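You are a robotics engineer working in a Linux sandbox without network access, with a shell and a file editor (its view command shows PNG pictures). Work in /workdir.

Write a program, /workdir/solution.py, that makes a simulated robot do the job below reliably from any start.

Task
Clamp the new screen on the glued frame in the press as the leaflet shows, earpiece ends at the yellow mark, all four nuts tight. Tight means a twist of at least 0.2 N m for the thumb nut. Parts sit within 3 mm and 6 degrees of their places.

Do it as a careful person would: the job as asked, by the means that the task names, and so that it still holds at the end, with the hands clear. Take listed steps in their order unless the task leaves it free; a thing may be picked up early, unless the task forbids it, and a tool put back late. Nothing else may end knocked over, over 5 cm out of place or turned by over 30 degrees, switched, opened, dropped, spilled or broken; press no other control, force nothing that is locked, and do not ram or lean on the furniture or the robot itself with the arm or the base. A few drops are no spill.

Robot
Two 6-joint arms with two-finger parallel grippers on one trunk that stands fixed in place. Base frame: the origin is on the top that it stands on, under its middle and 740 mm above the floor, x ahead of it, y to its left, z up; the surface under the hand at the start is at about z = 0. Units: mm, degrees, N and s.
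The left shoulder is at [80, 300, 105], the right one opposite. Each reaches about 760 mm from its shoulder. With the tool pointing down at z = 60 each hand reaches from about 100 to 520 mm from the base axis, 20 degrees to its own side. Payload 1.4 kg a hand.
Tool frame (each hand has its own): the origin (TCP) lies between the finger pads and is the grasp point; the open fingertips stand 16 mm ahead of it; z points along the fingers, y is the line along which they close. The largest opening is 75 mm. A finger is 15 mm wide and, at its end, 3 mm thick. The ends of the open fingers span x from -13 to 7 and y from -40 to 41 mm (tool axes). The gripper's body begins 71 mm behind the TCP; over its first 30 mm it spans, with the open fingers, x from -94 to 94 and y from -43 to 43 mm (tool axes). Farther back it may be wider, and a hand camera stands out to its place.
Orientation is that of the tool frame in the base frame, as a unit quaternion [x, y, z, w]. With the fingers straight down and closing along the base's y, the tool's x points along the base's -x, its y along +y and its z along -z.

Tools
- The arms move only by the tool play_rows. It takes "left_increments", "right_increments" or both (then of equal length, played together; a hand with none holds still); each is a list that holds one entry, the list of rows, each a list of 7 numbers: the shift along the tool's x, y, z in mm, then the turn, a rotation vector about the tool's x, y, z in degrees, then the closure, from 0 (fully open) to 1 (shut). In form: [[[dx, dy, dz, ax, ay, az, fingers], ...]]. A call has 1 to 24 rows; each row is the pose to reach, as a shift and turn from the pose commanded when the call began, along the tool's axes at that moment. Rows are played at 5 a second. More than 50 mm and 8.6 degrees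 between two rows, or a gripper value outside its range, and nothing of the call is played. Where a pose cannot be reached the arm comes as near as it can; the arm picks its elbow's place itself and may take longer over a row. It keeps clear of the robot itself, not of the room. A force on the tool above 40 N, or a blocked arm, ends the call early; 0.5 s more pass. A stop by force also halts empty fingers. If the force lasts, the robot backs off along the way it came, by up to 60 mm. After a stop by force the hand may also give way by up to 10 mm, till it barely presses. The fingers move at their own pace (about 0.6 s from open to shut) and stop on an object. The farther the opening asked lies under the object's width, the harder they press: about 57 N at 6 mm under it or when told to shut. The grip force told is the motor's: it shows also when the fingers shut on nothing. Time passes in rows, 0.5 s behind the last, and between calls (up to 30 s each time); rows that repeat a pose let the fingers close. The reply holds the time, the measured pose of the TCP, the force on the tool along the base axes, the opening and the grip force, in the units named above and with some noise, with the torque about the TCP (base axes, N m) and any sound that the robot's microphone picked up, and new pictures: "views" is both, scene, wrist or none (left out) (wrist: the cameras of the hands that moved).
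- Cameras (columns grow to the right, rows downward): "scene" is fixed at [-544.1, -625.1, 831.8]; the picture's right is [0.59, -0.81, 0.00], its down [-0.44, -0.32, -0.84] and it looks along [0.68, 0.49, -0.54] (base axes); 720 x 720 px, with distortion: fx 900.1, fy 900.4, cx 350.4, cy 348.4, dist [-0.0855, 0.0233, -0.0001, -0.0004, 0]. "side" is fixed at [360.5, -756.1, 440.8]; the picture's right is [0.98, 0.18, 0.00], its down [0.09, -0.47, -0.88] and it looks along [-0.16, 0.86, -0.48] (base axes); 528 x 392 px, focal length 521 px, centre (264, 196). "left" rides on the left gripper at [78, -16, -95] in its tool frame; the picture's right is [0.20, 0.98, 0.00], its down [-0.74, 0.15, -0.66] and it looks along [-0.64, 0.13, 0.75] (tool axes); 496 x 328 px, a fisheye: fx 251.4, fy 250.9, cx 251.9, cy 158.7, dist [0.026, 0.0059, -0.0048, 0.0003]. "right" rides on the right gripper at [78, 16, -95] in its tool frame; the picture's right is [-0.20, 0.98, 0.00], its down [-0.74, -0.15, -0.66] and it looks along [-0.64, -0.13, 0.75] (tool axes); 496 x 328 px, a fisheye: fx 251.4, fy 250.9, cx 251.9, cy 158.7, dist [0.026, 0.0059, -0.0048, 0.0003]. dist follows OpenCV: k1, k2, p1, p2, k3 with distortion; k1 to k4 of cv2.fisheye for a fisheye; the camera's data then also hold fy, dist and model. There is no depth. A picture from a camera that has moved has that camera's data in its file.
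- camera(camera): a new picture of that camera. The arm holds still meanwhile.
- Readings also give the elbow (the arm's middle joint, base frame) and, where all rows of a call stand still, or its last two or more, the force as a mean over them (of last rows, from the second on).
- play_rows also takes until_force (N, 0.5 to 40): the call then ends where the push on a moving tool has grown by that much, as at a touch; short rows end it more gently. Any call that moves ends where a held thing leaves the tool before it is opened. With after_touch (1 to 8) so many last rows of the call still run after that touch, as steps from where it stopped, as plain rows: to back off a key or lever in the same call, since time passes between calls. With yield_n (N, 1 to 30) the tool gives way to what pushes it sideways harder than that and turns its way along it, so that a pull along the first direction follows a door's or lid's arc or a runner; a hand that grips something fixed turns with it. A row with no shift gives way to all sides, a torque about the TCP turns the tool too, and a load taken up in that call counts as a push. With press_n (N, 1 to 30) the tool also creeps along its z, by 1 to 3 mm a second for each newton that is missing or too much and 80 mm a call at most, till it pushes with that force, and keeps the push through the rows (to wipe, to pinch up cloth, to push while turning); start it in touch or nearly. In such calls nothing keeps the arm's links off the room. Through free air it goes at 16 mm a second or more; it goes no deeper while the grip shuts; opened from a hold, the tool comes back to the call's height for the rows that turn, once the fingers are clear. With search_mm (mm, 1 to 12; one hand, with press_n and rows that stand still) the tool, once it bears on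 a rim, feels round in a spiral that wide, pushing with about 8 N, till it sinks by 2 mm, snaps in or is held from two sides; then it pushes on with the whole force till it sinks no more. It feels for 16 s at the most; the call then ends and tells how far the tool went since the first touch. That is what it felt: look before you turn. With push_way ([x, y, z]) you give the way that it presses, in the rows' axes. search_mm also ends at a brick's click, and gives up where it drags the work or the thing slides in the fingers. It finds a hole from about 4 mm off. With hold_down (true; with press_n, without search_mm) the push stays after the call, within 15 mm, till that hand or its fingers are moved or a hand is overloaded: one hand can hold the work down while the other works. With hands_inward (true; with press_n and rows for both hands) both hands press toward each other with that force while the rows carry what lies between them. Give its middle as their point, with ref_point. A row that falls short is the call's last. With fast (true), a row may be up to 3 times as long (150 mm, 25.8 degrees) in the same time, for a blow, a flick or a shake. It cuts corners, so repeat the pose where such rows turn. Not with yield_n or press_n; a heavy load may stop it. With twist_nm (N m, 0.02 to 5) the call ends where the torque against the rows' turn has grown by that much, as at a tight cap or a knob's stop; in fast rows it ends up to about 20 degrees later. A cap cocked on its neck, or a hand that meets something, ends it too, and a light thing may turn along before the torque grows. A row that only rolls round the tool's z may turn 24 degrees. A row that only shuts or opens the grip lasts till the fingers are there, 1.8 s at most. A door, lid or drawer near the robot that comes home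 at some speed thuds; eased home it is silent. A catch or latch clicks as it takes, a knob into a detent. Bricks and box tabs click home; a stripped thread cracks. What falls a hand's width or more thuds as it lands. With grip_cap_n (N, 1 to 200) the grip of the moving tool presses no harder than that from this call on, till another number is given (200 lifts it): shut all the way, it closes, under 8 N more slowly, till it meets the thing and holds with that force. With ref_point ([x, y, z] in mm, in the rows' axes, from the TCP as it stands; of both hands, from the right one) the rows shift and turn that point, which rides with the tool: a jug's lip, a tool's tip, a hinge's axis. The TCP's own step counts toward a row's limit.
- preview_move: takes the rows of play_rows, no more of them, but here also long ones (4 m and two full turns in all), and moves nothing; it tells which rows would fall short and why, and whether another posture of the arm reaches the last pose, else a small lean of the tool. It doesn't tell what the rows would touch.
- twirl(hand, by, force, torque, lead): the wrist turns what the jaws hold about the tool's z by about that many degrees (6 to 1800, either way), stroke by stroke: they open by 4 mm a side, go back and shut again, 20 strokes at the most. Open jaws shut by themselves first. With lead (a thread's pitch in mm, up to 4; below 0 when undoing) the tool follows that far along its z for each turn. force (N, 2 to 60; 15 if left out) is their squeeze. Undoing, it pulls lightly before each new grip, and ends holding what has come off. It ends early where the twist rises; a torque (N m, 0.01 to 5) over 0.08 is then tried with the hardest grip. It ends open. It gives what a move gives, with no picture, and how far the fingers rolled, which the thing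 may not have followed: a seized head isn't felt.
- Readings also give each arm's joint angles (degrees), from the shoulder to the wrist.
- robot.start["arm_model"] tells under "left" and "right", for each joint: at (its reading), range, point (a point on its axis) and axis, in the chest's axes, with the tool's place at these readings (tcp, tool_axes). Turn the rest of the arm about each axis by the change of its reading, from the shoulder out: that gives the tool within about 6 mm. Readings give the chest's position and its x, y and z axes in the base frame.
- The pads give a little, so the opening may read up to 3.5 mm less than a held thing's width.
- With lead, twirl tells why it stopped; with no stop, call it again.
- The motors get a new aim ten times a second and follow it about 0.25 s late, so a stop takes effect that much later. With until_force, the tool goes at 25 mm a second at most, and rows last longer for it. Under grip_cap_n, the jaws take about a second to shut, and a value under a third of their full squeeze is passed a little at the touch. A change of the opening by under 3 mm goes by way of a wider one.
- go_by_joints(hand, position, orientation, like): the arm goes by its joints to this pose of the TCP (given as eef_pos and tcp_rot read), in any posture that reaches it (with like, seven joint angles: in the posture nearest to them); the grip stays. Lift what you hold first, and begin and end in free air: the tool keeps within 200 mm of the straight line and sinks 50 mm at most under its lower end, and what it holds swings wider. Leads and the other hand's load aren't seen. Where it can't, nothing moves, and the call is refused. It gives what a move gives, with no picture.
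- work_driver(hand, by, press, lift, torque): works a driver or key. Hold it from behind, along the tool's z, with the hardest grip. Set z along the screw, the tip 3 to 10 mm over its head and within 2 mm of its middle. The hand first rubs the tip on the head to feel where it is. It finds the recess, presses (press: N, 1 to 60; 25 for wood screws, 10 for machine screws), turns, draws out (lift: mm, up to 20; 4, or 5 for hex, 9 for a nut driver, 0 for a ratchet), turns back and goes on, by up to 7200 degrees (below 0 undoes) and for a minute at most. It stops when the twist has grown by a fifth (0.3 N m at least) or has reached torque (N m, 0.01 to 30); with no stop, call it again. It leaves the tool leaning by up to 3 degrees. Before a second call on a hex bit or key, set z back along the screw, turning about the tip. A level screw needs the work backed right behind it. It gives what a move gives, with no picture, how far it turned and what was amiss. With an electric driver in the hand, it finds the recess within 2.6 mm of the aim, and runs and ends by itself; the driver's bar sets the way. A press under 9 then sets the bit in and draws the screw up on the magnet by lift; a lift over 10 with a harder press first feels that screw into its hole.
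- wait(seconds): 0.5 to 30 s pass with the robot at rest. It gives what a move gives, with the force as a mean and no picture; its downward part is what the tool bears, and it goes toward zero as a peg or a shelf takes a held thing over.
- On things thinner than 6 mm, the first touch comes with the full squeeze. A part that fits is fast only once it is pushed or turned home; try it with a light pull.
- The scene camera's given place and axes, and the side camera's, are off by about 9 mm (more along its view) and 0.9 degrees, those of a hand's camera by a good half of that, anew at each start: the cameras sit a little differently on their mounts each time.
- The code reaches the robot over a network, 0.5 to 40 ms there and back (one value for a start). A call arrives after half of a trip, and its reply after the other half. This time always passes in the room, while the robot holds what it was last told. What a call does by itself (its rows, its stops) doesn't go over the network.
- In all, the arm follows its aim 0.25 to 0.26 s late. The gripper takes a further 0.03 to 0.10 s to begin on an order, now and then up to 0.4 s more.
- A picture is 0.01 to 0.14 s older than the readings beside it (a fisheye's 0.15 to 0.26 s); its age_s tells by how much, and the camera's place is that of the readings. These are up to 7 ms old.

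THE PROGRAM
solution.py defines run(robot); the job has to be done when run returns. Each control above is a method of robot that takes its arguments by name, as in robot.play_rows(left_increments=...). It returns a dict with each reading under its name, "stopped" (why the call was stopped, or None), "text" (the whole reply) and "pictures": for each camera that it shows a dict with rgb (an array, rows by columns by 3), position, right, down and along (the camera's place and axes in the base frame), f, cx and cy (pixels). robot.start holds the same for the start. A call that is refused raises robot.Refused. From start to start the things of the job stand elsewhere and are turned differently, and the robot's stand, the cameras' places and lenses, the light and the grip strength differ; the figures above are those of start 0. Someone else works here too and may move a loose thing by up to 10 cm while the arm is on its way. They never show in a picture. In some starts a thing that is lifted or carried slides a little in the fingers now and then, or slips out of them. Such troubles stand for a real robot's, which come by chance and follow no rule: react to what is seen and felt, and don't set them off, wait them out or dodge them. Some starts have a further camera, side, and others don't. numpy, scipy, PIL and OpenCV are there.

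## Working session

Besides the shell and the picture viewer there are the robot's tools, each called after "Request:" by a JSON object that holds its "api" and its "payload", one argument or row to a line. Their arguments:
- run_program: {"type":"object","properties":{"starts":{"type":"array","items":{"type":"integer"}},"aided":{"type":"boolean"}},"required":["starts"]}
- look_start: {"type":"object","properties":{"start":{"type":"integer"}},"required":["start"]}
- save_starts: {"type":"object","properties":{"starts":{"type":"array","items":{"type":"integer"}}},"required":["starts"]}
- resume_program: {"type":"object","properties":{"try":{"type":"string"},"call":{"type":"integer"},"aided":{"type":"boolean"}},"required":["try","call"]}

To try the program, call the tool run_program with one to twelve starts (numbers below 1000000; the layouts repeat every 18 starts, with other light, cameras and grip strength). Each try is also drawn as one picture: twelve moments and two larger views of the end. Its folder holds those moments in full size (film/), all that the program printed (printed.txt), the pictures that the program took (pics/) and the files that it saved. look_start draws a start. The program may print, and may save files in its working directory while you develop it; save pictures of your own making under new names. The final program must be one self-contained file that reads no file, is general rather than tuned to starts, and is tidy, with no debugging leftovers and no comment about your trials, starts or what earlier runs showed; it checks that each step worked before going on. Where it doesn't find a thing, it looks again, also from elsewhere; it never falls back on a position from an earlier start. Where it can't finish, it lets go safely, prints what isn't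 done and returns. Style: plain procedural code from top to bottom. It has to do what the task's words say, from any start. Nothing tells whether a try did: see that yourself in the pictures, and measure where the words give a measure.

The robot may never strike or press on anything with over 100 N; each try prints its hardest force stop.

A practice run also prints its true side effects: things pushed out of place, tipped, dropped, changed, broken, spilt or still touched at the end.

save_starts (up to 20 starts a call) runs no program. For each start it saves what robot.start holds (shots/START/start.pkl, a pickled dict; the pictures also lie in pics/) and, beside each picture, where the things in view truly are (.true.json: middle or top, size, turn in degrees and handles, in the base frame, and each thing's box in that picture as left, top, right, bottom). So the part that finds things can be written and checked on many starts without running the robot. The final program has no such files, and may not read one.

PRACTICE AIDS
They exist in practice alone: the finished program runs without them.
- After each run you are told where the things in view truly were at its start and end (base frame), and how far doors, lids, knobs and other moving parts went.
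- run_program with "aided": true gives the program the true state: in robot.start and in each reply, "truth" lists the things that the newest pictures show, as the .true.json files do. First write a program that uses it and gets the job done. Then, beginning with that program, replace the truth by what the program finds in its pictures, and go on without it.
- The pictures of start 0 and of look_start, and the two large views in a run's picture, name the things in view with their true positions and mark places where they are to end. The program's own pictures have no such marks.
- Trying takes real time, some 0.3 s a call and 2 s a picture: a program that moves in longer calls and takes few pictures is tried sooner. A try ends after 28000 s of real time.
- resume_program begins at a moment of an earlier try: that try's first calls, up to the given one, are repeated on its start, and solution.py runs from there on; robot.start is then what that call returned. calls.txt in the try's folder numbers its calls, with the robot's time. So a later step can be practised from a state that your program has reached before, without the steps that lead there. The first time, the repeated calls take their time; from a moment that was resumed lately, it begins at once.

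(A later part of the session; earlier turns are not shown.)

Request:
{"api": "run_program", "payload": {
  "starts": [36,37,42,44,47,49,51,86,38,59,46,40],
  "aided": true
}}

```text
start 36: the program ran to its end; ended at 2439 s after 1299 calls; force stops 0; side effects: none; picture: runs/032_start36/film.png
truly, at the start (base frame, mm): bed pad middle [480.0, 305.0, 18.0], turned -90.0 degrees; glued frame middle [390.0, 305.0, 19.0], turned -90.0 degrees; new screen middle [300.0, 305.0, 17.0], turned -90.0 degrees; pressure plate middle [478.0, -115.0, 14.0], turned -90.0 degrees; stop peg middle [337.0, -28.0, 25.0], turned -160.0 degrees; stop peg middle [351.0, -147.0, 25.0], turned -113.0 degrees; stop peg middle [208.0, 7.0, 17.0], turned 147.0 degrees; stop peg middle [517.0, -210.0, 25.0], turned 161.0 degrees; stop peg middle [178.0, -93.0, 17.0], turned 60.0 degrees; stop peg middle [263.0, -126.0, 25.0], turned 108.0 degrees; clamp bar middle [280.0, 395.0, 13.0], turned -88.0 degrees; clamp bar middle [307.0, 456.0, 13.0], turned 80.0 degrees; nylon spacer middle [480.0, -235.0, 13.0], turned -45.0 degrees; nylon spacer middle [273.0, -289.0, 5.0], turned 43.0 degrees; nylon spacer middle [269.0, -231.0, 13.0], turned -145.0 degrees; nylon spacer middle [398.0, -288.0, 8.0], turned -1.0 degrees
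truly, at the end (base frame, mm): bed pad middle [390.0, 101.0, 26.0], turned -90.0 degrees; glued frame middle [389.0, 101.0, 33.0], turned -90.0 degrees; new screen middle [390.0, 101.0, 36.0], turned -90.0 degrees; pressure plate middle [391.0, 101.0, 44.0], turned -90.0 degrees; stop peg middle [354.0, 152.0, 31.0], turned -56.0 degrees; stop peg middle [426.0, 48.0, 31.0], turned -156.0 degrees; stop peg middle [390.0, 169.0, 31.0], turned -146.0 degrees; stop peg middle [426.0, 152.0, 31.0], turned 123.0 degrees; stop peg middle [390.0, 32.0, 31.0], turned 26.0 degrees; stop peg middle [354.0, 48.0, 31.0], turned 48.0 degrees; clamp bar middle [389.0, 62.0, 55.0], turned -91.0 degrees; clamp bar middle [390.0, 138.0, 55.0], turned 89.0 degrees; nylon spacer middle [441.0, 61.0, 64.0], turned -27.0 degrees; nylon spacer middle [442.0, 138.0, 64.0], turned 7.0 degrees; nylon spacer middle [338.0, 63.0, 65.0], turned 114.0 degrees; nylon spacer middle [338.0, 139.0, 64.0], turned -25.0 degrees
Setback: the spacer has slipped from the fingers.
Setback: the spacer does not sit in its place.
Setback: the fingers missed the spacer.
The screen is clamped and all four nuts are tight.

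start 37: the program ran to its end; ended at 2116 s after 1158 calls; force stops 0; side effects: none; picture: runs/032_start37/film.png
truly, at the start (base frame, mm): bed pad middle [480.0, 305.0, 18.0], turned -90.0 degrees; glued frame middle [390.0, 305.0, 19.0], turned -90.0 degrees; new screen middle [300.0, 305.0, 17.0], turned -90.0 degrees; pressure plate middle [478.0, -115.0, 14.0], turned -90.0 degrees; stop peg middle [256.0, 16.0, 25.0], turned 66.0 degrees; stop peg middle [174.0, -46.0, 17.0], turned -38.0 degrees; stop peg middle [372.0, -271.0, 25.0], turned 37.0 degrees; stop peg middle [337.0, -349.0, 17.0], turned 22.0 degrees; stop peg middle [210.0, -219.0, 17.0], turned 74.0 degrees; stop peg middle [403.0, -354.0, 17.0], turned -125.0 degrees; clamp bar middle [390.0, 405.0, 13.0], turned -90.0 degrees; clamp bar middle [390.0, 455.0, 13.0], turned -90.0 degrees; nylon spacer middle [469.0, -204.0, 13.0], turned -42.0 degrees; nylon spacer middle [317.0, 222.0, 13.0], turned -2.0 degrees; nylon spacer middle [459.0, -315.0, 5.0], turned 16.0 degrees; nylon spacer middle [263.0, -221.0, 13.0], turned -151.0 degrees
truly, at the end (base frame, mm): bed pad middle [391.0, 99.0, 26.0], turned 90.0 degrees; glued frame middle [390.0, 99.0, 33.0], turned -91.0 degrees; new screen middle [390.0, 100.0, 36.0], turned -91.0 degrees; pressure plate middle [389.0, 100.0, 44.0], turned -90.0 degrees; stop peg middle [391.0, 168.0, 31.0], turned 94.0 degrees; stop peg middle [390.0, 31.0, 31.0], turned 24.0 degrees; stop peg middle [426.0, 151.0, 31.0], turned 55.0 degrees; stop peg middle [426.0, 48.0, 31.0], turned 164.0 degrees; stop peg middle [355.0, 151.0, 31.0], turned 35.0 degrees; stop peg middle [354.0, 48.0, 31.0], turned 103.0 degrees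; clamp bar middle [390.0, 138.0, 55.0], turned -90.0 degrees; clamp bar middle [389.0, 61.0, 55.0], turned -90.0 degrees; nylon spacer middle [442.0, 138.0, 64.0], turned 31.0 degrees; nylon spacer middle [339.0, 138.0, 64.0], turned -171.0 degrees; nylon spacer middle [442.0, 61.0, 64.0], turned 77.0 degrees; nylon spacer middle [337.0, 62.0, 64.0], turned 176.0 degrees
The screen is clamped and all four nuts are tight.

start 42: the program ran to its end; ended at 13129 s after 5855 calls; force stops 0; side effects: none; picture: runs/032_start42/film.png
truly, at the start (base frame, mm): bed pad middle [480.0, 305.0, 18.0], turned -90.0 degrees; glued frame middle [390.0, 305.0, 19.0], turned -90.0 degrees; new screen middle [300.0, 305.0, 17.0], turned -90.0 degrees; pressure plate middle [494.0, -269.0, 14.0], turned -44.0 degrees; stop peg middle [208.0, 143.0, 17.0], turned -170.0 degrees; stop peg middle [263.0, -6.0, 25.0], turned -9.0 degrees; stop peg middle [297.0, -343.0, 17.0], turned 43.0 degrees; stop peg middle [334.0, -356.0, 17.0], turned -109.0 degrees; stop peg middle [406.0, -362.0, 17.0], turned 143.0 degrees; stop peg middle [375.0, -191.0, 25.0], turned -166.0 degrees; clamp bar middle [390.0, 405.0, 13.0], turned -90.0 degrees; clamp bar middle [390.0, 455.0, 13.0], turned -90.0 degrees; nylon spacer middle [257.0, 94.0, 13.0], turned -83.0 degrees; nylon spacer middle [180.0, -15.0, 5.0], turned 159.0 degrees; nylon spacer middle [511.0, 0.0, 13.0], turned -76.0 degrees; nylon spacer middle [215.0, -231.0, 5.0], turned -131.0 degrees
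truly, at the end (base frame, mm): bed pad middle [390.0, 99.0, 27.0], turned 89.0 degrees; glued frame middle [390.0, 98.0, 33.0], turned -91.0 degrees; new screen middle [390.0, 99.0, 36.0], turned -91.0 degrees; pressure plate middle [390.0, 99.0, 44.0], turned 90.0 degrees; stop peg middle [391.0, 168.0, 31.0], turned -119.0 degrees; stop peg middle [390.0, 31.0, 31.0], turned 11.0 degrees; stop peg middle [354.0, 48.0, 31.0], turned -109.0 degrees; stop peg middle [355.0, 152.0, 31.0], turned 37.0 degrees; stop peg middle [426.0, 48.0, 31.0], turned -60.0 degrees; stop peg middle [426.0, 151.0, 31.0], turned -163.0 degrees; clamp bar middle [390.0, 137.0, 57.0], turned -90.0 degrees; clamp bar middle [391.0, 61.0, 55.0], turned -90.0 degrees; nylon spacer middle [338.0, 137.0, 64.0], turned -46.0 degrees; nylon spacer middle [339.0, 62.0, 64.0], turned -6.0 degrees; nylon spacer middle [474.0, 201.0, 13.0], turned -57.0 degrees; nylon spacer middle [442.0, 60.0, 65.0], turned -86.0 degrees
Setback: the thumb nut is not where it was.
Setback: the left arm did not get through: stopped in row 14 (left hand): the held thing left the tool; the commanded pose is now the measured one.
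Setback: the fingers missed the thumb nut.
Setback: the fingers missed the thumb nut.
Setback: the thumb nut is not where it was.
Setback: the thumb nut is not where it was.
Setback: the thumb nut is not where it was.
Setback: the thumb nut is not where it was.
Setback: the fingers missed the thumb nut.
Setback: the thumb nut does not sit in its place.
Setback: the thumb nut has slipped from the fingers.
The nuts are not all tight.

start 44: the program ran to its end; ended at 2581 s after 1335 calls; force stops 0; side effects: none; picture: runs/032_start44/film.png
truly, at the start (base frame, mm): bed pad middle [480.0, 305.0, 18.0], turned -90.0 degrees; glued frame middle [390.0, 305.0, 19.0], turned -90.0 degrees; new screen middle [300.0, 305.0, 17.0], turned -90.0 degrees; pressure plate middle [474.0, -106.0, 14.0], turned -100.0 degrees; stop peg middle [297.0, 192.0, 25.0], turned -145.0 degrees; stop peg middle [483.0, 27.0, 25.0], turned -146.0 degrees; stop peg middle [246.0, 114.0, 17.0], turned 23.0 degrees; stop peg middle [205.0, 107.0, 17.0], turned 16.0 degrees; stop peg middle [378.0, -78.0, 25.0], turned 1.0 degrees; stop peg middle [227.0, -309.0, 17.0], turned 165.0 degrees; clamp bar middle [390.0, 405.0, 13.0], turned -90.0 degrees; clamp bar middle [502.0, 457.0, 13.0], turned 75.0 degrees; nylon spacer middle [172.0, -216.0, 5.0], turned 37.0 degrees; nylon spacer middle [574.0, -180.0, 5.0], turned -50.0 degrees; nylon spacer middle [299.0, 79.0, 13.0], turned 158.0 degrees; nylon spacer middle [299.0, -3.0, 13.0], turned -176.0 degrees
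truly, at the end (base frame, mm): bed pad middle [390.0, 100.0, 26.0], turned 90.0 degrees; glued frame middle [390.0, 101.0, 33.0], turned -90.0 degrees; new screen middle [390.0, 101.0, 36.0], turned -90.0 degrees; pressure plate middle [390.0, 100.0, 44.0], turned -90.0 degrees; stop peg middle [390.0, 31.0, 31.0], turned -146.0 degrees; stop peg middle [426.0, 152.0, 31.0], turned 130.0 degrees; stop peg middle [355.0, 153.0, 31.0], turned -179.0 degrees; stop peg middle [390.0, 169.0, 31.0], turned 160.0 degrees; stop peg middle [354.0, 49.0, 31.0], turned 160.0 degrees; stop peg middle [425.0, 49.0, 31.0], turned -73.0 degrees; clamp bar middle [390.0, 138.0, 55.0], turned -90.0 degrees; clamp bar middle [390.0, 62.0, 55.0], turned 90.0 degrees; nylon spacer middle [338.0, 62.0, 65.0], turned -25.0 degrees; nylon spacer middle [441.0, 63.0, 64.0], turned -16.0 degrees; nylon spacer middle [442.0, 138.0, 64.0], turned -172.0 degrees; nylon spacer middle [339.0, 139.0, 65.0], turned -155.0 degrees
Setback: a stop peg has come out of its hole.
Setback: a stop peg has come out of its hole.
Setback: a stop peg has come out of its hole.
Setback: the thumb nut is not where it was.
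Setback: the thumb nut is not where it was.
The screen is clamped and all four nuts are tight.

start 47: the program ran to its end; ended at 2282 s after 1208 calls; force stops 0; side effects: none; picture: runs/032_start47/film.png
truly, at the start (base frame, mm): bed pad middle [480.0, 205.0, 18.0], turned -90.0 degrees; glued frame middle [390.0, 205.0, 19.0], turned -90.0 degrees; new screen middle [300.0, 205.0, 17.0], turned -90.0 degrees; pressure plate middle [520.0, -302.0, 14.0], turned 134.0 degrees; stop peg middle [293.0, -226.0, 25.0], turned -79.0 degrees; stop peg middle [383.0, -461.0, 17.0], turned -120.0 degrees; stop peg middle [192.0, -371.0, 17.0], turned -50.0 degrees; stop peg middle [503.0, -180.0, 25.0], turned -25.0 degrees; stop peg middle [293.0, -315.0, 25.0], turned 15.0 degrees; stop peg middle [364.0, -355.0, 25.0], turned 167.0 degrees; clamp bar middle [199.0, 47.0, 5.0], turned 5.0 degrees; clamp bar middle [299.0, 367.0, 13.0], turned -109.0 degrees; nylon spacer middle [482.0, 14.0, 13.0], turned -56.0 degrees; nylon spacer middle [209.0, -81.0, 5.0], turned -98.0 degrees; nylon spacer middle [269.0, -271.0, 13.0], turned 24.0 degrees; nylon spacer middle [255.0, -408.0, 5.0], turned -20.0 degrees
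truly, at the end (base frame, mm): bed pad middle [390.0, -1.0, 26.0], turned -90.0 degrees; glued frame middle [390.0, -1.0, 33.0], turned -90.0 degrees; new screen middle [390.0, -1.0, 36.0], turned -90.0 degrees; pressure plate middle [389.0, 1.0, 44.0], turned -90.0 degrees; stop peg middle [389.0, -69.0, 31.0], turned -125.0 degrees; stop peg middle [426.0, 52.0, 31.0], turned -100.0 degrees; stop peg middle [425.0, -52.0, 31.0], turned 103.0 degrees; stop peg middle [354.0, 53.0, 31.0], turned -104.0 degrees; stop peg middle [390.0, 69.0, 31.0], turned -31.0 degrees; stop peg middle [354.0, -52.0, 31.0], turned 5.0 degrees; clamp bar middle [390.0, 38.0, 55.0], turned 89.0 degrees; clamp bar middle [389.0, -38.0, 55.0], turned -90.0 degrees; nylon spacer middle [338.0, 39.0, 65.0], turned -34.0 degrees; nylon spacer middle [338.0, -37.0, 65.0], turned -130.0 degrees; nylon spacer middle [441.0, 38.0, 64.0], turned -50.0 degrees; nylon spacer middle [441.0, -39.0, 64.0], turned 126.0 degrees
Setback: no glued frame is to be seen.
The screen is clamped and all four nuts are tight.

start 49: the program ran to its end; ended at 3205 s after 1545 calls; force stops 0; side effects: none; picture: runs/032_start49/film.png
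truly, at the start (base frame, mm): bed pad middle [480.0, 305.0, 18.0], turned -90.0 degrees; glued frame middle [390.0, 305.0, 19.0], turned -90.0 degrees; new screen middle [300.0, 305.0, 17.0], turned -90.0 degrees; pressure plate middle [478.0, -115.0, 14.0], turned -90.0 degrees; stop peg middle [122.0, -45.0, 17.0], turned -117.0 degrees; stop peg middle [190.0, 42.0, 17.0], turned 169.0 degrees; stop peg middle [514.0, 122.0, 25.0], turned 138.0 degrees; stop peg middle [420.0, -26.0, 26.0], turned 97.0 degrees; stop peg middle [311.0, -68.0, 25.0], turned 61.0 degrees; stop peg middle [206.0, -47.0, 17.0], turned 92.0 degrees; clamp bar middle [333.0, 408.0, 13.0], turned 101.0 degrees; clamp bar middle [390.0, 455.0, 13.0], turned -90.0 degrees; nylon spacer middle [511.0, -238.0, 13.0], turned -130.0 degrees; nylon spacer middle [369.0, -273.0, 13.0], turned -135.0 degrees; nylon spacer middle [470.0, -326.0, 5.0], turned -130.0 degrees; nylon spacer middle [257.0, -347.0, 5.0], turned -112.0 degrees
truly, at the end (base frame, mm): bed pad middle [390.0, 100.0, 26.0], turned 90.0 degrees; glued frame middle [389.0, 100.0, 33.0], turned -90.0 degrees; new screen middle [390.0, 101.0, 36.0], turned -90.0 degrees; pressure plate middle [389.0, 102.0, 44.0], turned -90.0 degrees; stop peg middle [390.0, 31.0, 31.0], turned -9.0 degrees; stop peg middle [390.0, 169.0, 31.0], turned 69.0 degrees; stop peg middle [425.0, 48.0, 31.0], turned -64.0 degrees; stop peg middle [426.0, 153.0, 31.0], turned 179.0 degrees; stop peg middle [354.0, 48.0, 31.0], turned -179.0 degrees; stop peg middle [354.0, 153.0, 31.0], turned 167.0 degrees; clamp bar middle [389.0, 139.0, 55.0], turned 90.0 degrees; clamp bar middle [389.0, 62.0, 55.0], turned -90.0 degrees; nylon spacer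 middle [441.0, 139.0, 64.0], turned -102.0 degrees; nylon spacer middle [337.0, 62.0, 64.0], turned -99.0 degrees; nylon spacer middle [441.0, 62.0, 64.0], turned -107.0 degrees; nylon spacer middle [338.0, 139.0, 64.0], turned 45.0 degrees
Setback: the stop peg is not where it was.
Setback: the stop peg is not where it was.
Setback: the stop peg is not where it was.
Setback: the stop peg is not where it was.
Setback: a stop peg has come out of its hole.
Setback: a stop peg has come out of its hole.
Setback: a stop peg has come out of its hole.
The screen is clamped and all four nuts are tight.

start 51: the program ran to its end; ended at 2445 s after 1306 calls; force stops 0; side effects: none; picture: runs/032_start51/film.png
truly, at the start (base frame, mm): bed pad middle [430.0, 305.0, 18.0], turned -90.0 degrees; glued frame middle [340.0, 305.0, 19.0], turned -90.0 degrees; new screen middle [250.0, 305.0, 17.0], turned -90.0 degrees; pressure plate middle [476.0, -189.0, 14.0], turned 2.0 degrees; stop peg middle [155.0, 144.0, 17.0], turned -120.0 degrees; stop peg middle [355.0, -336.0, 17.0], turned 166.0 degrees; stop peg middle [245.0, -133.0, 25.0], turned 159.0 degrees; stop peg middle [301.0, -87.0, 25.0], turned -110.0 degrees; stop peg middle [470.0, 103.0, 25.0], turned -157.0 degrees; stop peg middle [354.0, -278.0, 25.0], turned -134.0 degrees; clamp bar middle [340.0, 405.0, 13.0], turned -90.0 degrees; clamp bar middle [340.0, 455.0, 13.0], turned -90.0 degrees; nylon spacer middle [145.0, -100.0, 5.0], turned 74.0 degrees; nylon spacer middle [300.0, -26.0, 13.0], turned -123.0 degrees; nylon spacer middle [410.0, -23.0, 13.0], turned 5.0 degrees; nylon spacer middle [155.0, -196.0, 5.0], turned -173.0 degrees
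truly, at the end (base frame, mm): bed pad middle [340.0, 99.0, 26.0], turned 90.0 degrees; glued frame middle [340.0, 100.0, 33.0], turned -89.0 degrees; new screen middle [340.0, 101.0, 36.0], turned -89.0 degrees; pressure plate middle [341.0, 100.0, 44.0], turned 91.0 degrees; stop peg middle [340.0, 169.0, 31.0], turned -55.0 degrees; stop peg middle [340.0, 31.0, 31.0], turned 124.0 degrees; stop peg middle [304.0, 48.0, 31.0], turned 68.0 degrees; stop peg middle [304.0, 152.0, 31.0], turned 31.0 degrees; stop peg middle [376.0, 48.0, 31.0], turned -123.0 degrees; stop peg middle [376.0, 151.0, 31.0], turned -124.0 degrees; clamp bar middle [339.0, 62.0, 55.0], turned -90.0 degrees; clamp bar middle [340.0, 138.0, 55.0], turned -90.0 degrees; nylon spacer middle [287.0, 62.0, 64.0], turned 22.0 degrees; nylon spacer middle [289.0, 138.0, 64.0], turned 173.0 degrees; nylon spacer middle [392.0, 138.0, 64.0], turned 66.0 degrees; nylon spacer middle [391.0, 61.0, 64.0], turned 128.0 degrees
Setback: a stop peg has come out of its hole.
Setback: a stop peg has come out of its hole.
Setback: a stop peg has come out of its hole.
Setback: the clamp bar has slipped from the fingers.
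The screen is clamped and all four nuts are tight.

start 86: the program ran to its end; ended at 1510 s after 675 calls; force stops 0; side effects: none; picture: runs/032_start86/film.png
truly, at the start (base frame, mm): bed pad middle [430.0, 255.0, 18.0], turned -90.0 degrees; glued frame middle [340.0, 255.0, 19.0], turned -90.0 degrees; new screen middle [250.0, 255.0, 17.0], turned -90.0 degrees; pressure plate middle [495.0, -208.0, 12.0], turned 4.0 degrees; stop peg middle [282.0, -104.0, 25.0], turned 50.0 degrees; stop peg middle [198.0, -318.0, 17.0], turned 28.0 degrees; stop peg middle [147.0, -304.0, 17.0], turned 82.0 degrees; stop peg middle [154.0, -177.0, 17.0], turned -148.0 degrees; stop peg middle [410.0, -296.0, 25.0], turned -23.0 degrees; stop peg middle [108.0, -210.0, 17.0], turned 131.0 degrees; clamp bar middle [309.0, 347.0, 13.0], turned -94.0 degrees; clamp bar middle [152.0, 252.0, 5.0], turned -22.0 degrees; nylon spacer middle [156.0, 62.0, 5.0], turned -58.0 degrees; nylon spacer middle [411.0, -384.0, 5.0], turned 154.0 degrees; nylon spacer middle [286.0, -164.0, 13.0], turned -113.0 degrees; nylon spacer middle [325.0, -263.0, 13.0], turned 125.0 degrees
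truly, at the end (base frame, mm): bed pad middle [430.0, 255.0, 18.0], turned -90.0 degrees; glued frame middle [340.0, 255.0, 19.0], turned -90.0 degrees; new screen middle [250.0, 255.0, 17.0], turned -90.0 degrees; pressure plate middle [495.0, -208.0, 12.0], turned 4.0 degrees; stop peg middle [340.0, 119.0, 31.0], turned 58.0 degrees; stop peg middle [304.0, -2.0, 31.0], turned -64.0 degrees; stop peg middle [376.0, 102.0, 31.0], turned -77.0 degrees; stop peg middle [340.0, -18.0, 31.0], turned 150.0 degrees; stop peg middle [375.0, -2.0, 31.0], turned 28.0 degrees; stop peg middle [108.0, -210.0, 17.0], turned 131.0 degrees; clamp bar middle [80.0, 68.0, 5.0], turned -121.0 degrees; clamp bar middle [152.0, 252.0, 5.0], turned -22.0 degrees; nylon spacer middle [156.0, 62.0, 5.0], turned -58.0 degrees; nylon spacer middle [411.0, -384.0, 5.0], turned 154.0 degrees; nylon spacer middle [286.0, -164.0, 13.0], turned -113.0 degrees; nylon spacer middle [325.0, -263.0, 13.0], turned 125.0 degrees
Setback: something is in the way of the left hand.
Setback: the fingers missed the clamp bar.
Setback: the right arm did not get through: out of reach.
Not in the press: 1 x stop peg, 1 x bed pad, 1 x glued frame, 1 x new screen, 1 x pressure plate, 2 x clamp bar, 4 x spacer, 4 x thumb nut.
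The nuts are not all tight.

start 38: the program ran to its end; ended at 2455 s after 1269 calls; force stops 0; side effects: none; picture: runs/032_start38/film.png
truly, at the start (base frame, mm): bed pad middle [480.0, 305.0, 18.0], turned -90.0 degrees; glued frame middle [390.0, 305.0, 19.0], turned -90.0 degrees; new screen middle [300.0, 305.0, 17.0], turned -90.0 degrees; pressure plate middle [478.0, -115.0, 14.0], turned -90.0 degrees; stop peg middle [402.0, -275.0, 25.0], turned 153.0 degrees; stop peg middle [497.0, 144.0, 25.0], turned -36.0 degrees; stop peg middle [376.0, -171.0, 25.0], turned 6.0 degrees; stop peg middle [365.0, -346.0, 17.0], turned 24.0 degrees; stop peg middle [474.0, -278.0, 25.0], turned -171.0 degrees; stop peg middle [448.0, -241.0, 25.0], turned -113.0 degrees; clamp bar middle [178.0, 55.0, 5.0], turned -42.0 degrees; clamp bar middle [390.0, 455.0, 13.0], turned -90.0 degrees; nylon spacer middle [610.0, -146.0, 5.0], turned -148.0 degrees; nylon spacer middle [266.0, -222.0, 13.0], turned 52.0 degrees; nylon spacer middle [245.0, -46.0, 7.0], turned -91.0 degrees; nylon spacer middle [224.0, -86.0, 5.0], turned -142.0 degrees
truly, at the end (base frame, mm): bed pad middle [390.0, 99.0, 26.0], turned 90.0 degrees; glued frame middle [390.0, 100.0, 33.0], turned -90.0 degrees; new screen middle [390.0, 100.0, 36.0], turned -90.0 degrees; pressure plate middle [389.0, 99.0, 44.0], turned -90.0 degrees; stop peg middle [426.0, 49.0, 31.0], turned 127.0 degrees; stop peg middle [390.0, 168.0, 31.0], turned 13.0 degrees; stop peg middle [354.0, 49.0, 31.0], turned -139.0 degrees; stop peg middle [390.0, 31.0, 31.0], turned -28.0 degrees; stop peg middle [354.0, 152.0, 31.0], turned 56.0 degrees; stop peg middle [426.0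, 152.0, 31.0], turned -110.0 degrees; clamp bar middle [390.0, 139.0, 55.0], turned 90.0 degrees; clamp bar middle [389.0, 62.0, 55.0], turned -90.0 degrees; nylon spacer middle [441.0, 139.0, 64.0], turned -147.0 degrees; nylon spacer middle [441.0, 62.0, 64.0], turned 30.0 degrees; nylon spacer middle [338.0, 139.0, 65.0], turned 158.0 degrees; nylon spacer middle [337.0, 62.0, 65.0], turned -161.0 degrees
Setback: a stop peg has come out of its hole.
Setback: the left arm did not get through: stopped in row 5 (left hand): the held thing left the tool; the commanded pose is now the measured one.
The screen is clamped and all four nuts are tight.

start 59: the program ran to its end; ended at 2315 s after 1257 calls; force stops 0; side effects: none; picture: runs/032_start59/film.png
truly, at the start (base frame, mm): bed pad middle [480.0, 305.0, 18.0], turned -90.0 degrees; glued frame middle [390.0, 305.0, 19.0], turned -90.0 degrees; new screen middle [300.0, 305.0, 17.0], turned -90.0 degrees; pressure plate middle [238.0, 49.0, 12.0], turned 78.0 degrees; stop peg middle [441.0, -228.0, 25.0], turned -40.0 degrees; stop peg middle [375.0, -40.0, 25.0], turned 87.0 degrees; stop peg middle [429.0, -37.0, 25.0], turned -115.0 degrees; stop peg middle [484.0, -249.0, 25.0], turned 28.0 degrees; stop peg middle [322.0, -343.0, 17.0], turned -97.0 degrees; stop peg middle [471.0, -114.0, 25.0], turned -167.0 degrees; clamp bar middle [488.0, 74.0, 13.0], turned 173.0 degrees; clamp bar middle [245.0, 417.0, 12.0], turned 92.0 degrees; nylon spacer middle [214.0, -69.0, 5.0], turned 130.0 degrees; nylon spacer middle [219.0, -319.0, 5.0], turned 107.0 degrees; nylon spacer middle [225.0, -269.0, 5.0], turned 65.0 degrees; nylon spacer middle [153.0, -157.0, 5.0],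 turned -85.0 degrees
truly, at the end (base frame, mm): bed pad middle [390.0, 99.0, 26.0], turned 90.0 degrees; glued frame middle [390.0, 100.0, 33.0], turned -89.0 degrees; new screen middle [390.0, 101.0, 36.0], turned -89.0 degrees; pressure plate middle [391.0, 99.0, 44.0], turned 90.0 degrees; stop peg middle [355.0, 49.0, 31.0], turned 166.0 degrees; stop peg middle [390.0, 169.0, 31.0], turned 123.0 degrees; stop peg middle [354.0, 152.0, 31.0], turned 102.0 degrees; stop peg middle [426.0, 48.0, 31.0], turned 71.0 degrees; stop peg middle [390.0, 31.0, 31.0], turned -146.0 degrees; stop peg middle [426.0, 152.0, 31.0], turned -178.0 degrees; clamp bar middle [389.0, 63.0, 55.0], turned -90.0 degrees; clamp bar middle [391.0, 139.0, 55.0], turned 90.0 degrees; nylon spacer middle [339.0, 139.0, 64.0], turned 90.0 degrees; nylon spacer middle [441.0, 62.0, 64.0], turned -130.0 degrees; nylon spacer middle [442.0, 139.0, 64.0], turned 90.0 degrees; nylon spacer middle [337.0, 63.0, 64.0], turned -80.0 degrees
Setback: the bed pad has slipped from the fingers.
Setback: the left arm did not get through: stopped in row 8 (left hand): the held thing left the tool; the commanded pose is now the measured one.
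The screen is clamped and all four nuts are tight.

start 46: the program ran to its end; ended at 2414 s after 1231 calls; force stops 0; side effects: none; picture: runs/032_start46/film.png
truly, at the start (base frame, mm): bed pad middle [480.0, 155.0, 18.0], turned -90.0 degrees; glued frame middle [390.0, 155.0, 19.0], turned -90.0 degrees; new screen middle [300.0, 155.0, 17.0], turned -90.0 degrees; pressure plate middle [536.0, -347.0, 12.0], turned 85.0 degrees; stop peg middle [258.0, -347.0, 25.0], turned -96.0 degrees; stop peg middle [517.0, 71.0, 25.0], turned 161.0 degrees; stop peg middle [522.0, -207.0, 25.0], turned -29.0 degrees; stop peg middle [220.0, -39.0, 17.0], turned -129.0 degrees; stop peg middle [216.0, -71.0, 17.0], turned -139.0 degrees; stop peg middle [293.0, -183.0, 25.0], turned -15.0 degrees; clamp bar middle [390.0, 255.0, 13.0], turned -90.0 degrees; clamp bar middle [479.0, 321.0, 13.0], turned 75.0 degrees; nylon spacer middle [468.0, -487.0, 5.0], turned -143.0 degrees; nylon spacer middle [268.0, -80.0, 13.0], turned -86.0 degrees; nylon spacer middle [312.0, -229.0, 13.0], turned -38.0 degrees; nylon spacer middle [293.0, -323.0, 13.0], turned -37.0 degrees
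truly, at the end (base frame, mm): bed pad middle [390.0, -50.0, 26.0], turned -90.0 degrees; glued frame middle [390.0, -50.0, 33.0], turned -90.0 degrees; new screen middle [390.0, -50.0, 36.0], turned -90.0 degrees; pressure plate middle [389.0, -48.0, 44.0], turned 90.0 degrees; stop peg middle [390.0, -119.0, 31.0], turned -146.0 degrees; stop peg middle [426.0, 2.0, 31.0], turned 141.0 degrees; stop peg middle [425.0, -101.0, 31.0], turned 17.0 degrees; stop peg middle [391.0, 19.0, 31.0], turned -79.0 degrees; stop peg middle [354.0, -101.0, 31.0], turned 129.0 degrees; stop peg middle [354.0, 2.0, 31.0], turned -111.0 degrees; clamp bar middle [390.0, -11.0, 55.0], turned -91.0 degrees; clamp bar middle [390.0, -88.0, 55.0], turned 90.0 degrees; nylon spacer middle [442.0, -11.0, 64.0], turned -75.0 degrees; nylon spacer middle [339.0, -87.0, 65.0], turned -154.0 degrees; nylon spacer middle [339.0, -11.0, 65.0], turned -58.0 degrees; nylon spacer middle [442.0, -89.0, 65.0], turned -109.0 degrees
Setback: the clamp bar is not where it was.
The screen is clamped and all four nuts are tight.

start 40: the program ran to its end; ended at 3473 s after 1618 calls; force stops 0; side effects: none; picture: runs/032_start40/film.png
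truly, at the start (base frame, mm): bed pad middle [430.0, 355.0, 18.0], turned -90.0 degrees; glued frame middle [340.0, 355.0, 19.0], turned -90.0 degrees; new screen middle [250.0, 355.0, 17.0], turned -90.0 degrees; pressure plate middle [435.0, -241.0, 13.0], turned 105.0 degrees; stop peg middle [68.0, -170.0, 17.0], turned 61.0 degrees; stop peg middle [180.0, 49.0, 6.0], turned 84.0 degrees; stop peg middle [191.0, -42.0, 17.0], turned 121.0 degrees; stop peg middle [348.0, -276.0, 17.0], turned -39.0 degrees; stop peg middle [132.0, -47.0, 17.0], turned -40.0 degrees; clamp bar middle [340.0, 455.0, 13.0], turned -90.0 degrees; clamp bar middle [340.0, 505.0, 13.0], turned -90.0 degrees; nylon spacer middle [196.0, -220.0, 5.0], turned 94.0 degrees; nylon spacer middle [327.0, 29.0, 13.0], turned -90.0 degrees; nylon spacer middle [193.0, -147.0, 7.0], turned 95.0 degrees; nylon spacer middle [258.0, -172.0, 13.0], turned -7.0 degrees; thumb nut middle [148.0, 18.0, 7.0], turned -86.0 degrees
truly, at the end (base frame, mm): bed pad middle [340.0, 149.0, 26.0], turned 90.0 degrees; glued frame middle [340.0, 149.0, 33.0], turned -90.0 degrees; new screen middle [340.0, 149.0, 36.0], turned -90.0 degrees; pressure plate middle [341.0, 152.0, 44.0], turned -90.0 degrees; stop peg middle [377.0, 202.0, 31.0], turned -119.0 degrees; stop peg middle [341.0, 219.0, 31.0], turned 146.0 degrees; stop peg middle [304.0, 98.0, 31.0], turned -54.0 degrees; stop peg middle [305.0, 202.0, 31.0], turned -100.0 degrees; stop peg middle [376.0, 98.0, 31.0], turned -80.0 degrees; stop peg middle [340.0, 81.0, 31.0], turned 5.0 degrees; clamp bar middle [340.0, 111.0, 55.0], turned -90.0 degrees; clamp bar middle [340.0, 187.0, 55.0], turned -90.0 degrees; nylon spacer middle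 [392.0, 111.0, 64.0], turned 169.0 degrees; nylon spacer middle [393.0, 188.0, 64.0], turned -17.0 degrees; nylon spacer middle [288.0, 112.0, 64.0], turned -10.0 degrees; nylon spacer middle [289.0, 189.0, 65.0], turned 124.0 degrees
Setback: the clamp bar does not sit in its place.
The screen is clamped and all four nuts are tight.
```

```bash
cd /workdir; for r in 36 37 42 44 47 49 51 86 38 59 46 40; do echo -n "$r: "; grep "^== call" runs/032_start$r/notes.txt | tail -1; done; echo; awk '/^thumb nut/{f=1} f' runs/032_start42/notes.txt | grep "^==\|^thumb\|SETBACK\|^round\|^shove\|^rake\|threaded\|sits\|goal" | cut -c1-150 | head -130
```

```text
36: == call 1256 t 2378.3 09:29:09 cpu 125
37: == call 1116 t 2058.1 09:27:49 cpu 95
42: == call 5812 t 13070.5 13:25:07 cpu 500
44: == call 1291 t 2518.2 09:27:50 cpu 149
47: == call 1163 t 2216.8 09:27:58 cpu 124
49: == call 1493 t 3136.7 09:42:06 cpu 461
51: == call 1260 t 2383.1 09:29:12 cpu 131
86: == call 663 t 1437.5 09:13:32 cpu 811
38: == call 1218 t 2388.2 09:26:01 cpu 167
59: == call 1216 t 2262.5 09:28:03 cpu 108
46: == call 1181 t 2343.7 09:29:35 cpu 179
40: == call 1574 t 3413.7 09:50:51 cpu 695

thumb nut left [-114.13  -59.42   18.  ] 1.0 True 0.48
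SETBACK the thumb nut is not where it was
== call 499 t 964.5 08:58:50 cpu 138
  sits [ 2.32 -1.2   3.45] [-1.13 -0.74  0.09] 0.17 287 0.0
  sits [1.56 1.4  4.06] [-0.27  0.41 -0.1 ] 0.19 290 0.0
  sits [ 0.09 -1.56  5.67] [-0.01 -0.62 -0.  ] 0.09 272 0.0
  sits [-0.93  1.92  4.29] [ 1.13 -0.7   0.05] 0.17 313 0.0
== call 547 t 1050.9 09:00:09 cpu 146
thumb nut left [ -95.28 -137.72   18.  ] 1.0 True 0.75
  goal [-52.  38.  80.] 0.0
  threaded 148.0 83.82 0.27 [-1.6  1.2 -7.3] 25.0
  sits [-0.28  0.22  4.55] [-0.88 -0.13 -0.15] 0.72 155 0.95
== call 572 t 1102.2 09:00:57 cpu 150
thumb nut left [-272.01 -240.69   10.  ] 1.0 True 0.93
  goal [-52. -38.  80.] 0.04
SETBACK the left arm did not get through: stopped in row 14 (left hand): the held thing left the tool; the commanded pose is now the measured one
== call 586 t 1127.0 09:01:16 cpu 152
  sits [ 2.23 -0.02  5.38] [-0.44 -0.58 -0.04] 0.17 266 0.0
  sits [0.99 0.44 2.91] [ 0.45 -1.06 -0.06] 0.16 323 0.0
  sits [-0.6  -1.4   5.44] [-1.   -0.49  0.06] 0.19 261 0.0
== call 634 t 1212.6 09:02:23 cpu 159
thumb nut left [-123.98  -95.55   18.  ] 1.0 True 0.62
  goal [-52. -38.  80.] 0.04
  threaded 176.0 78.55 3.99 [ 0.8  0.3 -1.5] 24.5
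  threaded 176.0 78.9 3.62 [ 0.3  0.7 -0.2] 24.5
  threaded 176.0 78.62 6.08 [-0.8  0.2 -1.5] 24.5
  threaded 176.0 79.25 4.97 [1.  0.1 0.3] 24.5
  threaded 176.0 79.13 3.81 [ 0.1  0.  -1.5] 24.5
  threaded 176.0 81.57 5.62 [-0.3  0.3 -0.9] 24.5
  threaded 176.0 79.99 5.31 [-0.6  0.3 -1.7] 24.5
  threaded 176.0 82.14 5.62 [-0.4  1.5 -0.7] 24.2
  threaded 176.0 80.44 3.69 [-1.5  0.2 -0.7] 24.2
  threaded 176.0 80.2 6.58 [-0.2  0.1 -0.6] 24.2
  threaded 176.0 79.22 5.63 [-0.5  0.3 -0.5] 24.2
  threaded 176.0 78.98 2.98 [-0.8  0.2 -0.7] 24.2
  threaded 176.0 79.81 3.34 [-0.5  0.  -2.3] 24.2
  threaded 176.0 81.82 5.44 [-1.1  1.5 -1.6] 24.1
  threaded 176.0 82.01 5.94 [-0.1  0.6 -0.6] 24.1
  threaded 176.0 78.95 5.21 [ 0.3  0.6 -0.3] 24.2
  threaded 176.0 81.41 6.25 [-1.4  1.2 -0.7] 24.2
  threaded 176.0 80.75 6.36 [-1.1  1.6 -1.4] 24.1
  threaded 176.0 81.53 5.9 [-0.6  0.4 -1. ] 24.1
  threaded 176.0 81.71 5.52 [-1.1  0.6 -1. ] 24.1
  goal [-52. -38.  80.] 0.06
  threaded 216.0 81.26 8.04 [ 1.3 -0.6  0.7] 24.1
  threaded 216.0 80.85 5.28 [-0.7  0.7 -0.9] 24.1
  threaded 216.0 80.15 5.67 [-1.   1.1 -1.9] 24.4
  threaded 216.0 80.82 5.48 [-0.5  0.8 -0.5] 24.4
  threaded 216.0 81.05 6.68 [-0.1  1.2 -1.2] 24.4
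  threaded 216.0 81.13 5.49 [ 1.   0.5 -0.1] 24.4
  threaded 216.0 81.0 6.19 [-0.5  0.  -0.5] 24.4
  threaded 216.0 80.99 7.38 [ 0.2  0.8 -0.1] 24.4
  threaded 216.0 81.19 4.82 [-0.8  0.9 -1.5] 24.4
  threaded 216.0 80.05 6.03 [-0.1  1.4 -0.7] 24.4
  threaded 216.0 81.01 7.03 [-0.3  0.3 -0.3] 24.3
  threaded 216.0 80.65 5.07 [ 0.3 -0.2 -0.9] 24.3
  threaded 216.0 79.74 4.98 [ 0.8  0.4 -0.7] 24.3
  threaded 216.0 80.45 6.36 [-1.3  1.2 -1.5] 24.3
  threaded 216.0 80.93 5.01 [-1.2 -0.7 -0.4] 24.3
  threaded 216.0 80.81 7.12 [-1.   1.  -0.9] 24.3
  threaded 216.0 80.68 7.52 [-1.   0.8 -1.4] 24.3
  threaded 216.0 80.3 6.44 [-0.1  1.3 -1. ] 24.3
  threaded 216.0 80.57 5.89 [-1.   0.4 -1.1] 24.3
  threaded 216.0 80.76 6.12 [-1.  1. -1.] 24.3
  goal [-52. -38.  80.] 0.42
  threaded 136.0 82.06 7.48 [-0.2  0.9 -1.4] 24.3
  threaded 136.0 81.58 7.92 [-1.7  1.3 -0.6] 24.3
  threaded 136.0 80.88 6.67 [-1.5 -0.5 -1.2] 24.3
  threaded 136.0 81.23 6.27 [ 0.1 -0.4 -1.8] 24.3
  threaded 136.0 81.68 7.47 [-1.5  1.2 -2.6] 24.3
  threaded 136.0 81.7 6.36 [-0.3  0.7 -0.6] 24.3
  threaded 136.0 81.09 5.32 [-0.3  0.1 -0.9] 24.3
  threaded 136.0 81.99 7.64 [ 0.   1.  -1.1] 24.3
  threaded 136.0 82.11 8.16 [ 0.5  0.7 -1.3] 24.3
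  threaded 136.0 81.87 7.28 [-0.8  0.3 -1. ] 24.3
  threaded 136.0 82.03 7.47 [-1.   1.  -0.8] 24.3
  threaded 136.0 81.77 7.05 [-0.8  0.8 -0.8] 24.3
  threaded 136.0 81.96 8.85 [ 0.1  0.6 -0.4] 24.3
  threaded 136.0 81.55 7.95 [-1.3  0.8 -1.8] 24.3
  threaded 136.0 81.65 9.46 [-0.8 -0.4 -0.7] 24.3
  threaded 136.0 82.02 7.16 [-1.7  1.1  0.4] 24.3
  threaded 136.0 82.1 7.35 [-0.6 -0.3 -0.4] 24.3
  threaded 136.0 82.49 6.79 [-0.7  0.8 -1.1] 24.3
  threaded 136.0 81.52 7.09 [ 0.   0.7 -1.2] 24.3
  threaded 136.0 81.39 6.78 [-1.9  0.4 -0.9] 24.3
  goal [52. 38. 80.] 0.56
  threaded 148.0 80.68 8.74 [ 0.9 -1.  -0.1] 24.3
  threaded 148.0 81.06 4.58 [-1.1  1.9 -1.6] 24.3
  threaded 148.0 80.48 7.66 [-0.5 -0.1 -1.7] 24.3
  threaded 148.0 80.27 6.16 [-0.9  0.6 -1.4] 24.3
  threaded 148.0 80.95 6.39 [-0.7  0.1 -1.5] 24.3
  threaded 148.0 80.99 7.76 [-1.4  1.7 -0.6] 24.3
  threaded 148.0 79.53 4.98 [ 0.6 -0.5 -0.6] 24.3
  threaded 148.0 80.93 7.74 [-1.   0.8 -1.4] 24.3
  threaded 148.0 80.82 9.31 [-1.6  1.4 -1. ] 24.3
  threaded 148.0 79.41 3.71 [-0.5  0.8 -0.4] 24.3
  threaded 148.0 80.98 8.61 [-1.2  0.3 -0.4] 24.3
  threaded 148.0 80.38 8.82 [-1.5  0.9 -1.2] 24.3
  threaded 148.0 81.05 9.58 [-1.9  1.1 -2. ] 24.3
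  threaded 148.0 80.77 7.96 [-1.7  1.  -1. ] 24.3
  threaded 148.0 81.05 7.77 [-0.5  0.7 -0.6] 24.3
  threaded 148.0 80.85 6.87 [-1.2 -0.3 -1.3] 24.3
  threaded 148.0 80.86 8.09 [-1.6  0.3 -0.9] 24.3
  threaded 148.0 81.29 6.2 [-1.4  0.6 -1.3] 24.3
  threaded 148.0 80.56 5.68 [-1.4  1.  -0.7] 24.3
  threaded 148.0 80.4 7.55 [-1.1  0.4 -1.3] 24.3
== call 1244 t 2893.9 09:32:46 cpu 179
thumb nut left [-197.95    1.07   10.  ] 1.0 True 0.51
  goal [52. 38. 80.] 0.36
  threaded 176.0 82.25 8.17 [-1.7  0.1 -0.1] 24.6
  threaded 176.0 82.94 8.1 [-2.2  0.4 -1.2] 24.6
  threaded 176.0 80.77 7.05 [-0.5 -0.3 -1.7] 24.6
  threaded 176.0 82.93 5.41 [ 0.2  0.3 -1.5] 24.6
  threaded 176.0 81.08 4.68 [-0.1  0.5 -0.3] 24.6
  threaded 176.0 84.05 8.37 [-1.5  0.7 -0.9] 24.6
  threaded 176.0 83.56 6.47 [-1.1  0.4 -2.2] 24.4
  threaded 176.0 84.32 8.86 [-1.8  0.6 -0.4] 24.4
  threaded 176.0 83.29 7.21 [-0.7  0.8 -1. ] 24.4
  threaded 176.0 84.17 6.74 [-0.9  0.7 -0.6] 24.4
  threaded 176.0 83.08 9.28 [-2.   1.3 -1. ] 24.4
  threaded 176.0 83.22 6.36 [-0.8 -0.3 -0.9] 24.4
  threaded 176.0 82.97 9.84 [-2.3  1.  -1.1] 24.4
  threaded 176.0 83.19 6.84 [-0.4  0.1 -0.5] 24.4
  threaded 176.0 82.52 6.47 [-0.2  0.4 -0.9] 24.4
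  threaded 176.0 83.18 8.95 [-0.6  0.8 -1.4] 24.3
  threaded 176.0 82.84 4.43 [-1.2 -0.1 -1.3] 24.3
  threaded 172.0 82.12 7.68 [-0.7  0.6 -1.9] 24.3
  threaded 176.0 82.44 8.66 [-1.1 -0.3 -1.8] 24.3
  threaded 176.0 82.35 8.97 [-2.1  1.1 -1.9] 24.3
  goal [-52. -38.  80.] 0.69
```

```bash
cd /workdir && for r in 44 49 51 38; do echo "== $r"; grep -B7 "SETBACK a stop peg" runs/032_start$r/notes.txt | grep "peg \[" | awk '{print}' | cut -c1-110 | awk '$0~/ 0\.[0-4]/' | head -6; done; grep -h "^  peg \[" runs/032_*/notes.txt | python -c "
import sys,re,numpy as np
R=[]
for l in sys.stdin:
    R.append(np.array(re.sub(r'[\[\]]',' ',l).split()[1:],float))
R=np.array(R); print(len(R)); 
print(np.percentile(np.linalg.norm(R[:,2:5],axis=1),[50,90,99,100]))
np.set_printoptions(suppress=True,linewidth=200)
print(R[(R[:,5]<0.55)|(R[:,7]<0.55)|(np.linalg.norm(R[:,2:5],axis=1)>2)])
"; grep -c straighten runs/032_*/notes.txt; python fin.py $(cd runs; ls -d 032_*) 2>/dev/null | grep -v "^  " | cut -c1-170
```

```text
== 44
  peg [ 0.  68.5] [0.14 0.44 0.45] 0.87 109 0.98 0.87 0.88
  peg [-35.5  52. ] [0.01 0.38 0.03] 0.91 44 0.0 0.91 0.45
  peg [-35.5 -52. ] [-0.2  -0.03  0.55] 0.91 103 0.91 0.91 0.25
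  peg [ 35.5 -52. ] [0.28 0.04 0.53] 0.94 102 0.86 0.94 0.49
  peg [ 0.  68.5] [0.62 3.32 0.3 ] 0.82 95 0.92 0.82 12.04
  peg [-35.5 -52. ] [-0.24 -0.17  0.33] 0.85 106 0.87 0.85 1.04
== 49
  peg [ 0.  68.5] [ 0.67 -0.13  0.38] 0.87 108 1.0 0.87 1.11
  peg [  0.  -68.5] [ 0.21 -0.63  0.93] 0.92 111 0.91 0.92 0.9
  peg [-35.5  52. ] [-0.21  0.24 -0.13] 0.85 46 0.0 0.85 0.27
  peg [-35.5 -52. ] [ 0.06 -0.58  0.61] 0.86 109 0.99 0.86 0.97
  peg [ 35.5 -52. ] [ 0.04 -0.27  0.86] 0.92 104 0.94 0.92 0.87
  peg [35.5 52. ] [0.59 0.15 0.54] 0.91 116 0.94 0.91 0.87
== 51
  peg [ 0.  68.5] [ 0.43  0.6  -0.18] 0.88 83 0.98 0.88 0.71
  peg [-35.5 -52. ] [ 0.1  -0.05  0.63] 0.91 102 1.0 0.91 0.87
  peg [-35.5  52. ] [0.53 0.41 0.46] 0.72 49 0.0 0.72 1.73
  peg [ 35.5 -52. ] [ 0.53 -0.38  0.71] 0.94 93 0.93 0.94 0.23
  peg [35.5 52. ] [ 0.94 -0.14  0.29] 0.92 119 0.93 0.92 0.64
  peg [ 0.  68.5] [ 0.34  0.65 -0.25] 0.84 74 0.97 0.84 2.27
== 38
  peg [  0.  -68.5] [ 0.24 -0.75  0.92] 0.93 112 0.9 0.93 0.83
  peg [ 0.  68.5] [ 0.15 -0.41  0.45] 0.88 112 0.93 0.88 0.21
  peg [-35.5 -52. ] [ 0.21 -0.06  0.67] 0.89 111 0.99 0.89 0.94
  peg [ 35.5 -52. ] [0.4  0.13 0.62] 0.93 100 0.87 0.93 0.35
  peg [35.5 52. ] [ 0.62 -0.16  0.48] 0.93 113 0.89 0.93 0.84
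  peg [-35.5  52. ] [0.15 0.4  0.5 ] 0.79 31 0.0 0.79 2.45
198
[0.76599607 1.14695998 1.68852339 3.40166136]
[[-35.5   52.     0.15   0.4    0.5    0.79  31.     0.     0.79   2.45]
 [-35.5   52.     0.13   0.3    0.12   0.79  31.     0.46   0.79   1.53]
 [-35.5   52.     0.01   0.38   0.03   0.91  44.     0.     0.91   0.45]
 [  0.    68.5    0.62   3.32   0.3    0.82  95.     0.92   0.82  12.04]
 [-35.5   52.     0.12   0.44  -0.11   0.92  42.     0.     0.92   1.34]
 [  0.    68.5    0.52   3.35   0.28   0.82  90.     0.9    0.82  12.63]
 [-35.5   52.     0.13   0.26   0.25   0.89  46.     0.     0.89   1.23]
 [-35.5   52.    -0.21   0.24  -0.13   0.85  46.     0.     0.85   0.27]
 [-35.5   52.    -0.25   0.18  -0.1    0.87  45.     0.     0.87   0.31]
 [-35.5   52.    -0.32   0.12   0.25   0.8   51.     0.     0.8    0.19]
 [-35.5   52.     0.53   0.41   0.46   0.72  49.     0.     0.72   1.73]
 [-35.5   52.     0.48   0.49   0.33   0.67  51.     0.     0.67   2.1 ]
 [-35.5   52.     0.43   0.31   0.51   0.68  49.     0.     0.68   0.99]]
runs/032_start36/notes.txt:0
runs/032_start37/notes.txt:0
runs/032_start38/notes.txt:0
runs/032_start40/notes.txt:0
runs/032_start42/notes.txt:0
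runs/032_start44/notes.txt:0
runs/032_start46/notes.txt:0
runs/032_start47/notes.txt:0
runs/032_start49/notes.txt:0
runs/032_start51/notes.txt:0
runs/032_start59/notes.txt:0
runs/032_start86/notes.txt:0
032_start36 pad:0 0 0 0 0 0 | frame:0 0 0 0 0 0 | scree:0 0 0 0 0 0 | plate:2 0 0 0 0 0 | bar:1 0 0 0 0 0 | space:0 0 0 0 0 0 | nut:0 0 0 0 0 0 | end 0 0 0 0 0 0
032_start37 pad:0 0 0 0 0 0 | frame:0 0 0 0 0 0 | scree:0 0 0 0 0 0 | plate:0 0 0 0 0 0 | bar:0 0 0 0 0 0 | space:0 0 0 0 0 0 | nut:0 0 0 0 0 0 | end 0 0 0 0 0 0
032_start38 pad:0 0 0 0 0 0 | frame:0 0 0 0 0 0 | scree:0 0 0 0 0 0 | plate:0 0 0 4 0 0 | bar:0 0 0 3 0 0 | space:0 0 0 3 0 0 | nut:0 0 0 3 0 0 | end 0 0 0 2 0 0
032_start40 pad:0 0 0 0 0 0 | frame:0 0 0 0 0 0 | scree:0 0 0 0 0 0 | plate:0 0 7 0 0 0 | bar:0 0 6 0 0 0 | space:2 0 5 0 0 0 | nut:2 0 5 0 0 0 | end 0 0 5 0 0 0
032_start42 pad:0 0 0 0 0 0 | frame:0 0 0 0 0 0 | scree:0 0 0 0 0 0 | plate:0 0 0 0 0 0 | bar:0 0 0 0 0 0 | space:0 0 0 0 0 0 | nut:0 0 0 0 0 0 | end 0 0 0 0 0 0
032_start44 pad:0 0 0 0 0 0 | frame:0 0 5 0 0 0 | scree:0 0 5 0 0 0 | plate:0 0 5 0 0 0 | bar:0 0 4 0 0 0 | space:0 0 3 0 0 0 | nut:0 0 2 0 0 0 | end 0 0 0 0 0 0
032_start46 pad:0 0 0 0 0 0 | frame:0 0 0 0 0 0 | scree:0 0 0 0 0 0 | plate:0 0 1 0 0 0 | bar:0 0 0 0 0 0 | space:0 0 0 0 0 0 | nut:0 0 0 0 0 0 | end 0 0 0 0 0 0
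032_start47 pad:0 0 0 0 0 0 | frame:0 0 0 0 0 0 | scree:0 0 0 0 0 0 | plate:0 0 1 0 0 0 | bar:0 0 0 0 0 0 | space:0 0 0 0 0 0 | nut:0 0 0 0 0 0 | end 0 0 0 0 0 0
032_start49 pad:0 0 0 0 0 0 | frame:0 0 0 0 0 0 | scree:0 0 0 0 0 0 | plate:0 0 3 0 0 0 | bar:0 0 3 0 0 0 | space:0 0 3 0 0 0 | nut:0 0 2 0 0 0 | end 0 0 1 0 0 0
032_start51 pad:0 0 0 0 0 0 | frame:0 0 0 0 0 0 | scree:0 0 0 0 0 0 | plate:0 0 0 2 0 0 | bar:0 0 0 1 0 0 | space:0 0 0 2 0 0 | nut:0 0 0 0 0 0 | end 0 1 1 0 0 0
032_start59 pad:0 0 0 0 0 0 | frame:0 0 0 0 0 0 | scree:0 0 0 0 0 0 | plate:0 0 0 4 0 0 | bar:0 0 0 4 0 0 | space:0 0 0 3 0 0 | nut:0 0 0 3 0 0 | end 0 0 0 0 1 0
032_start86  | end 0 0 0 0 - 0
```

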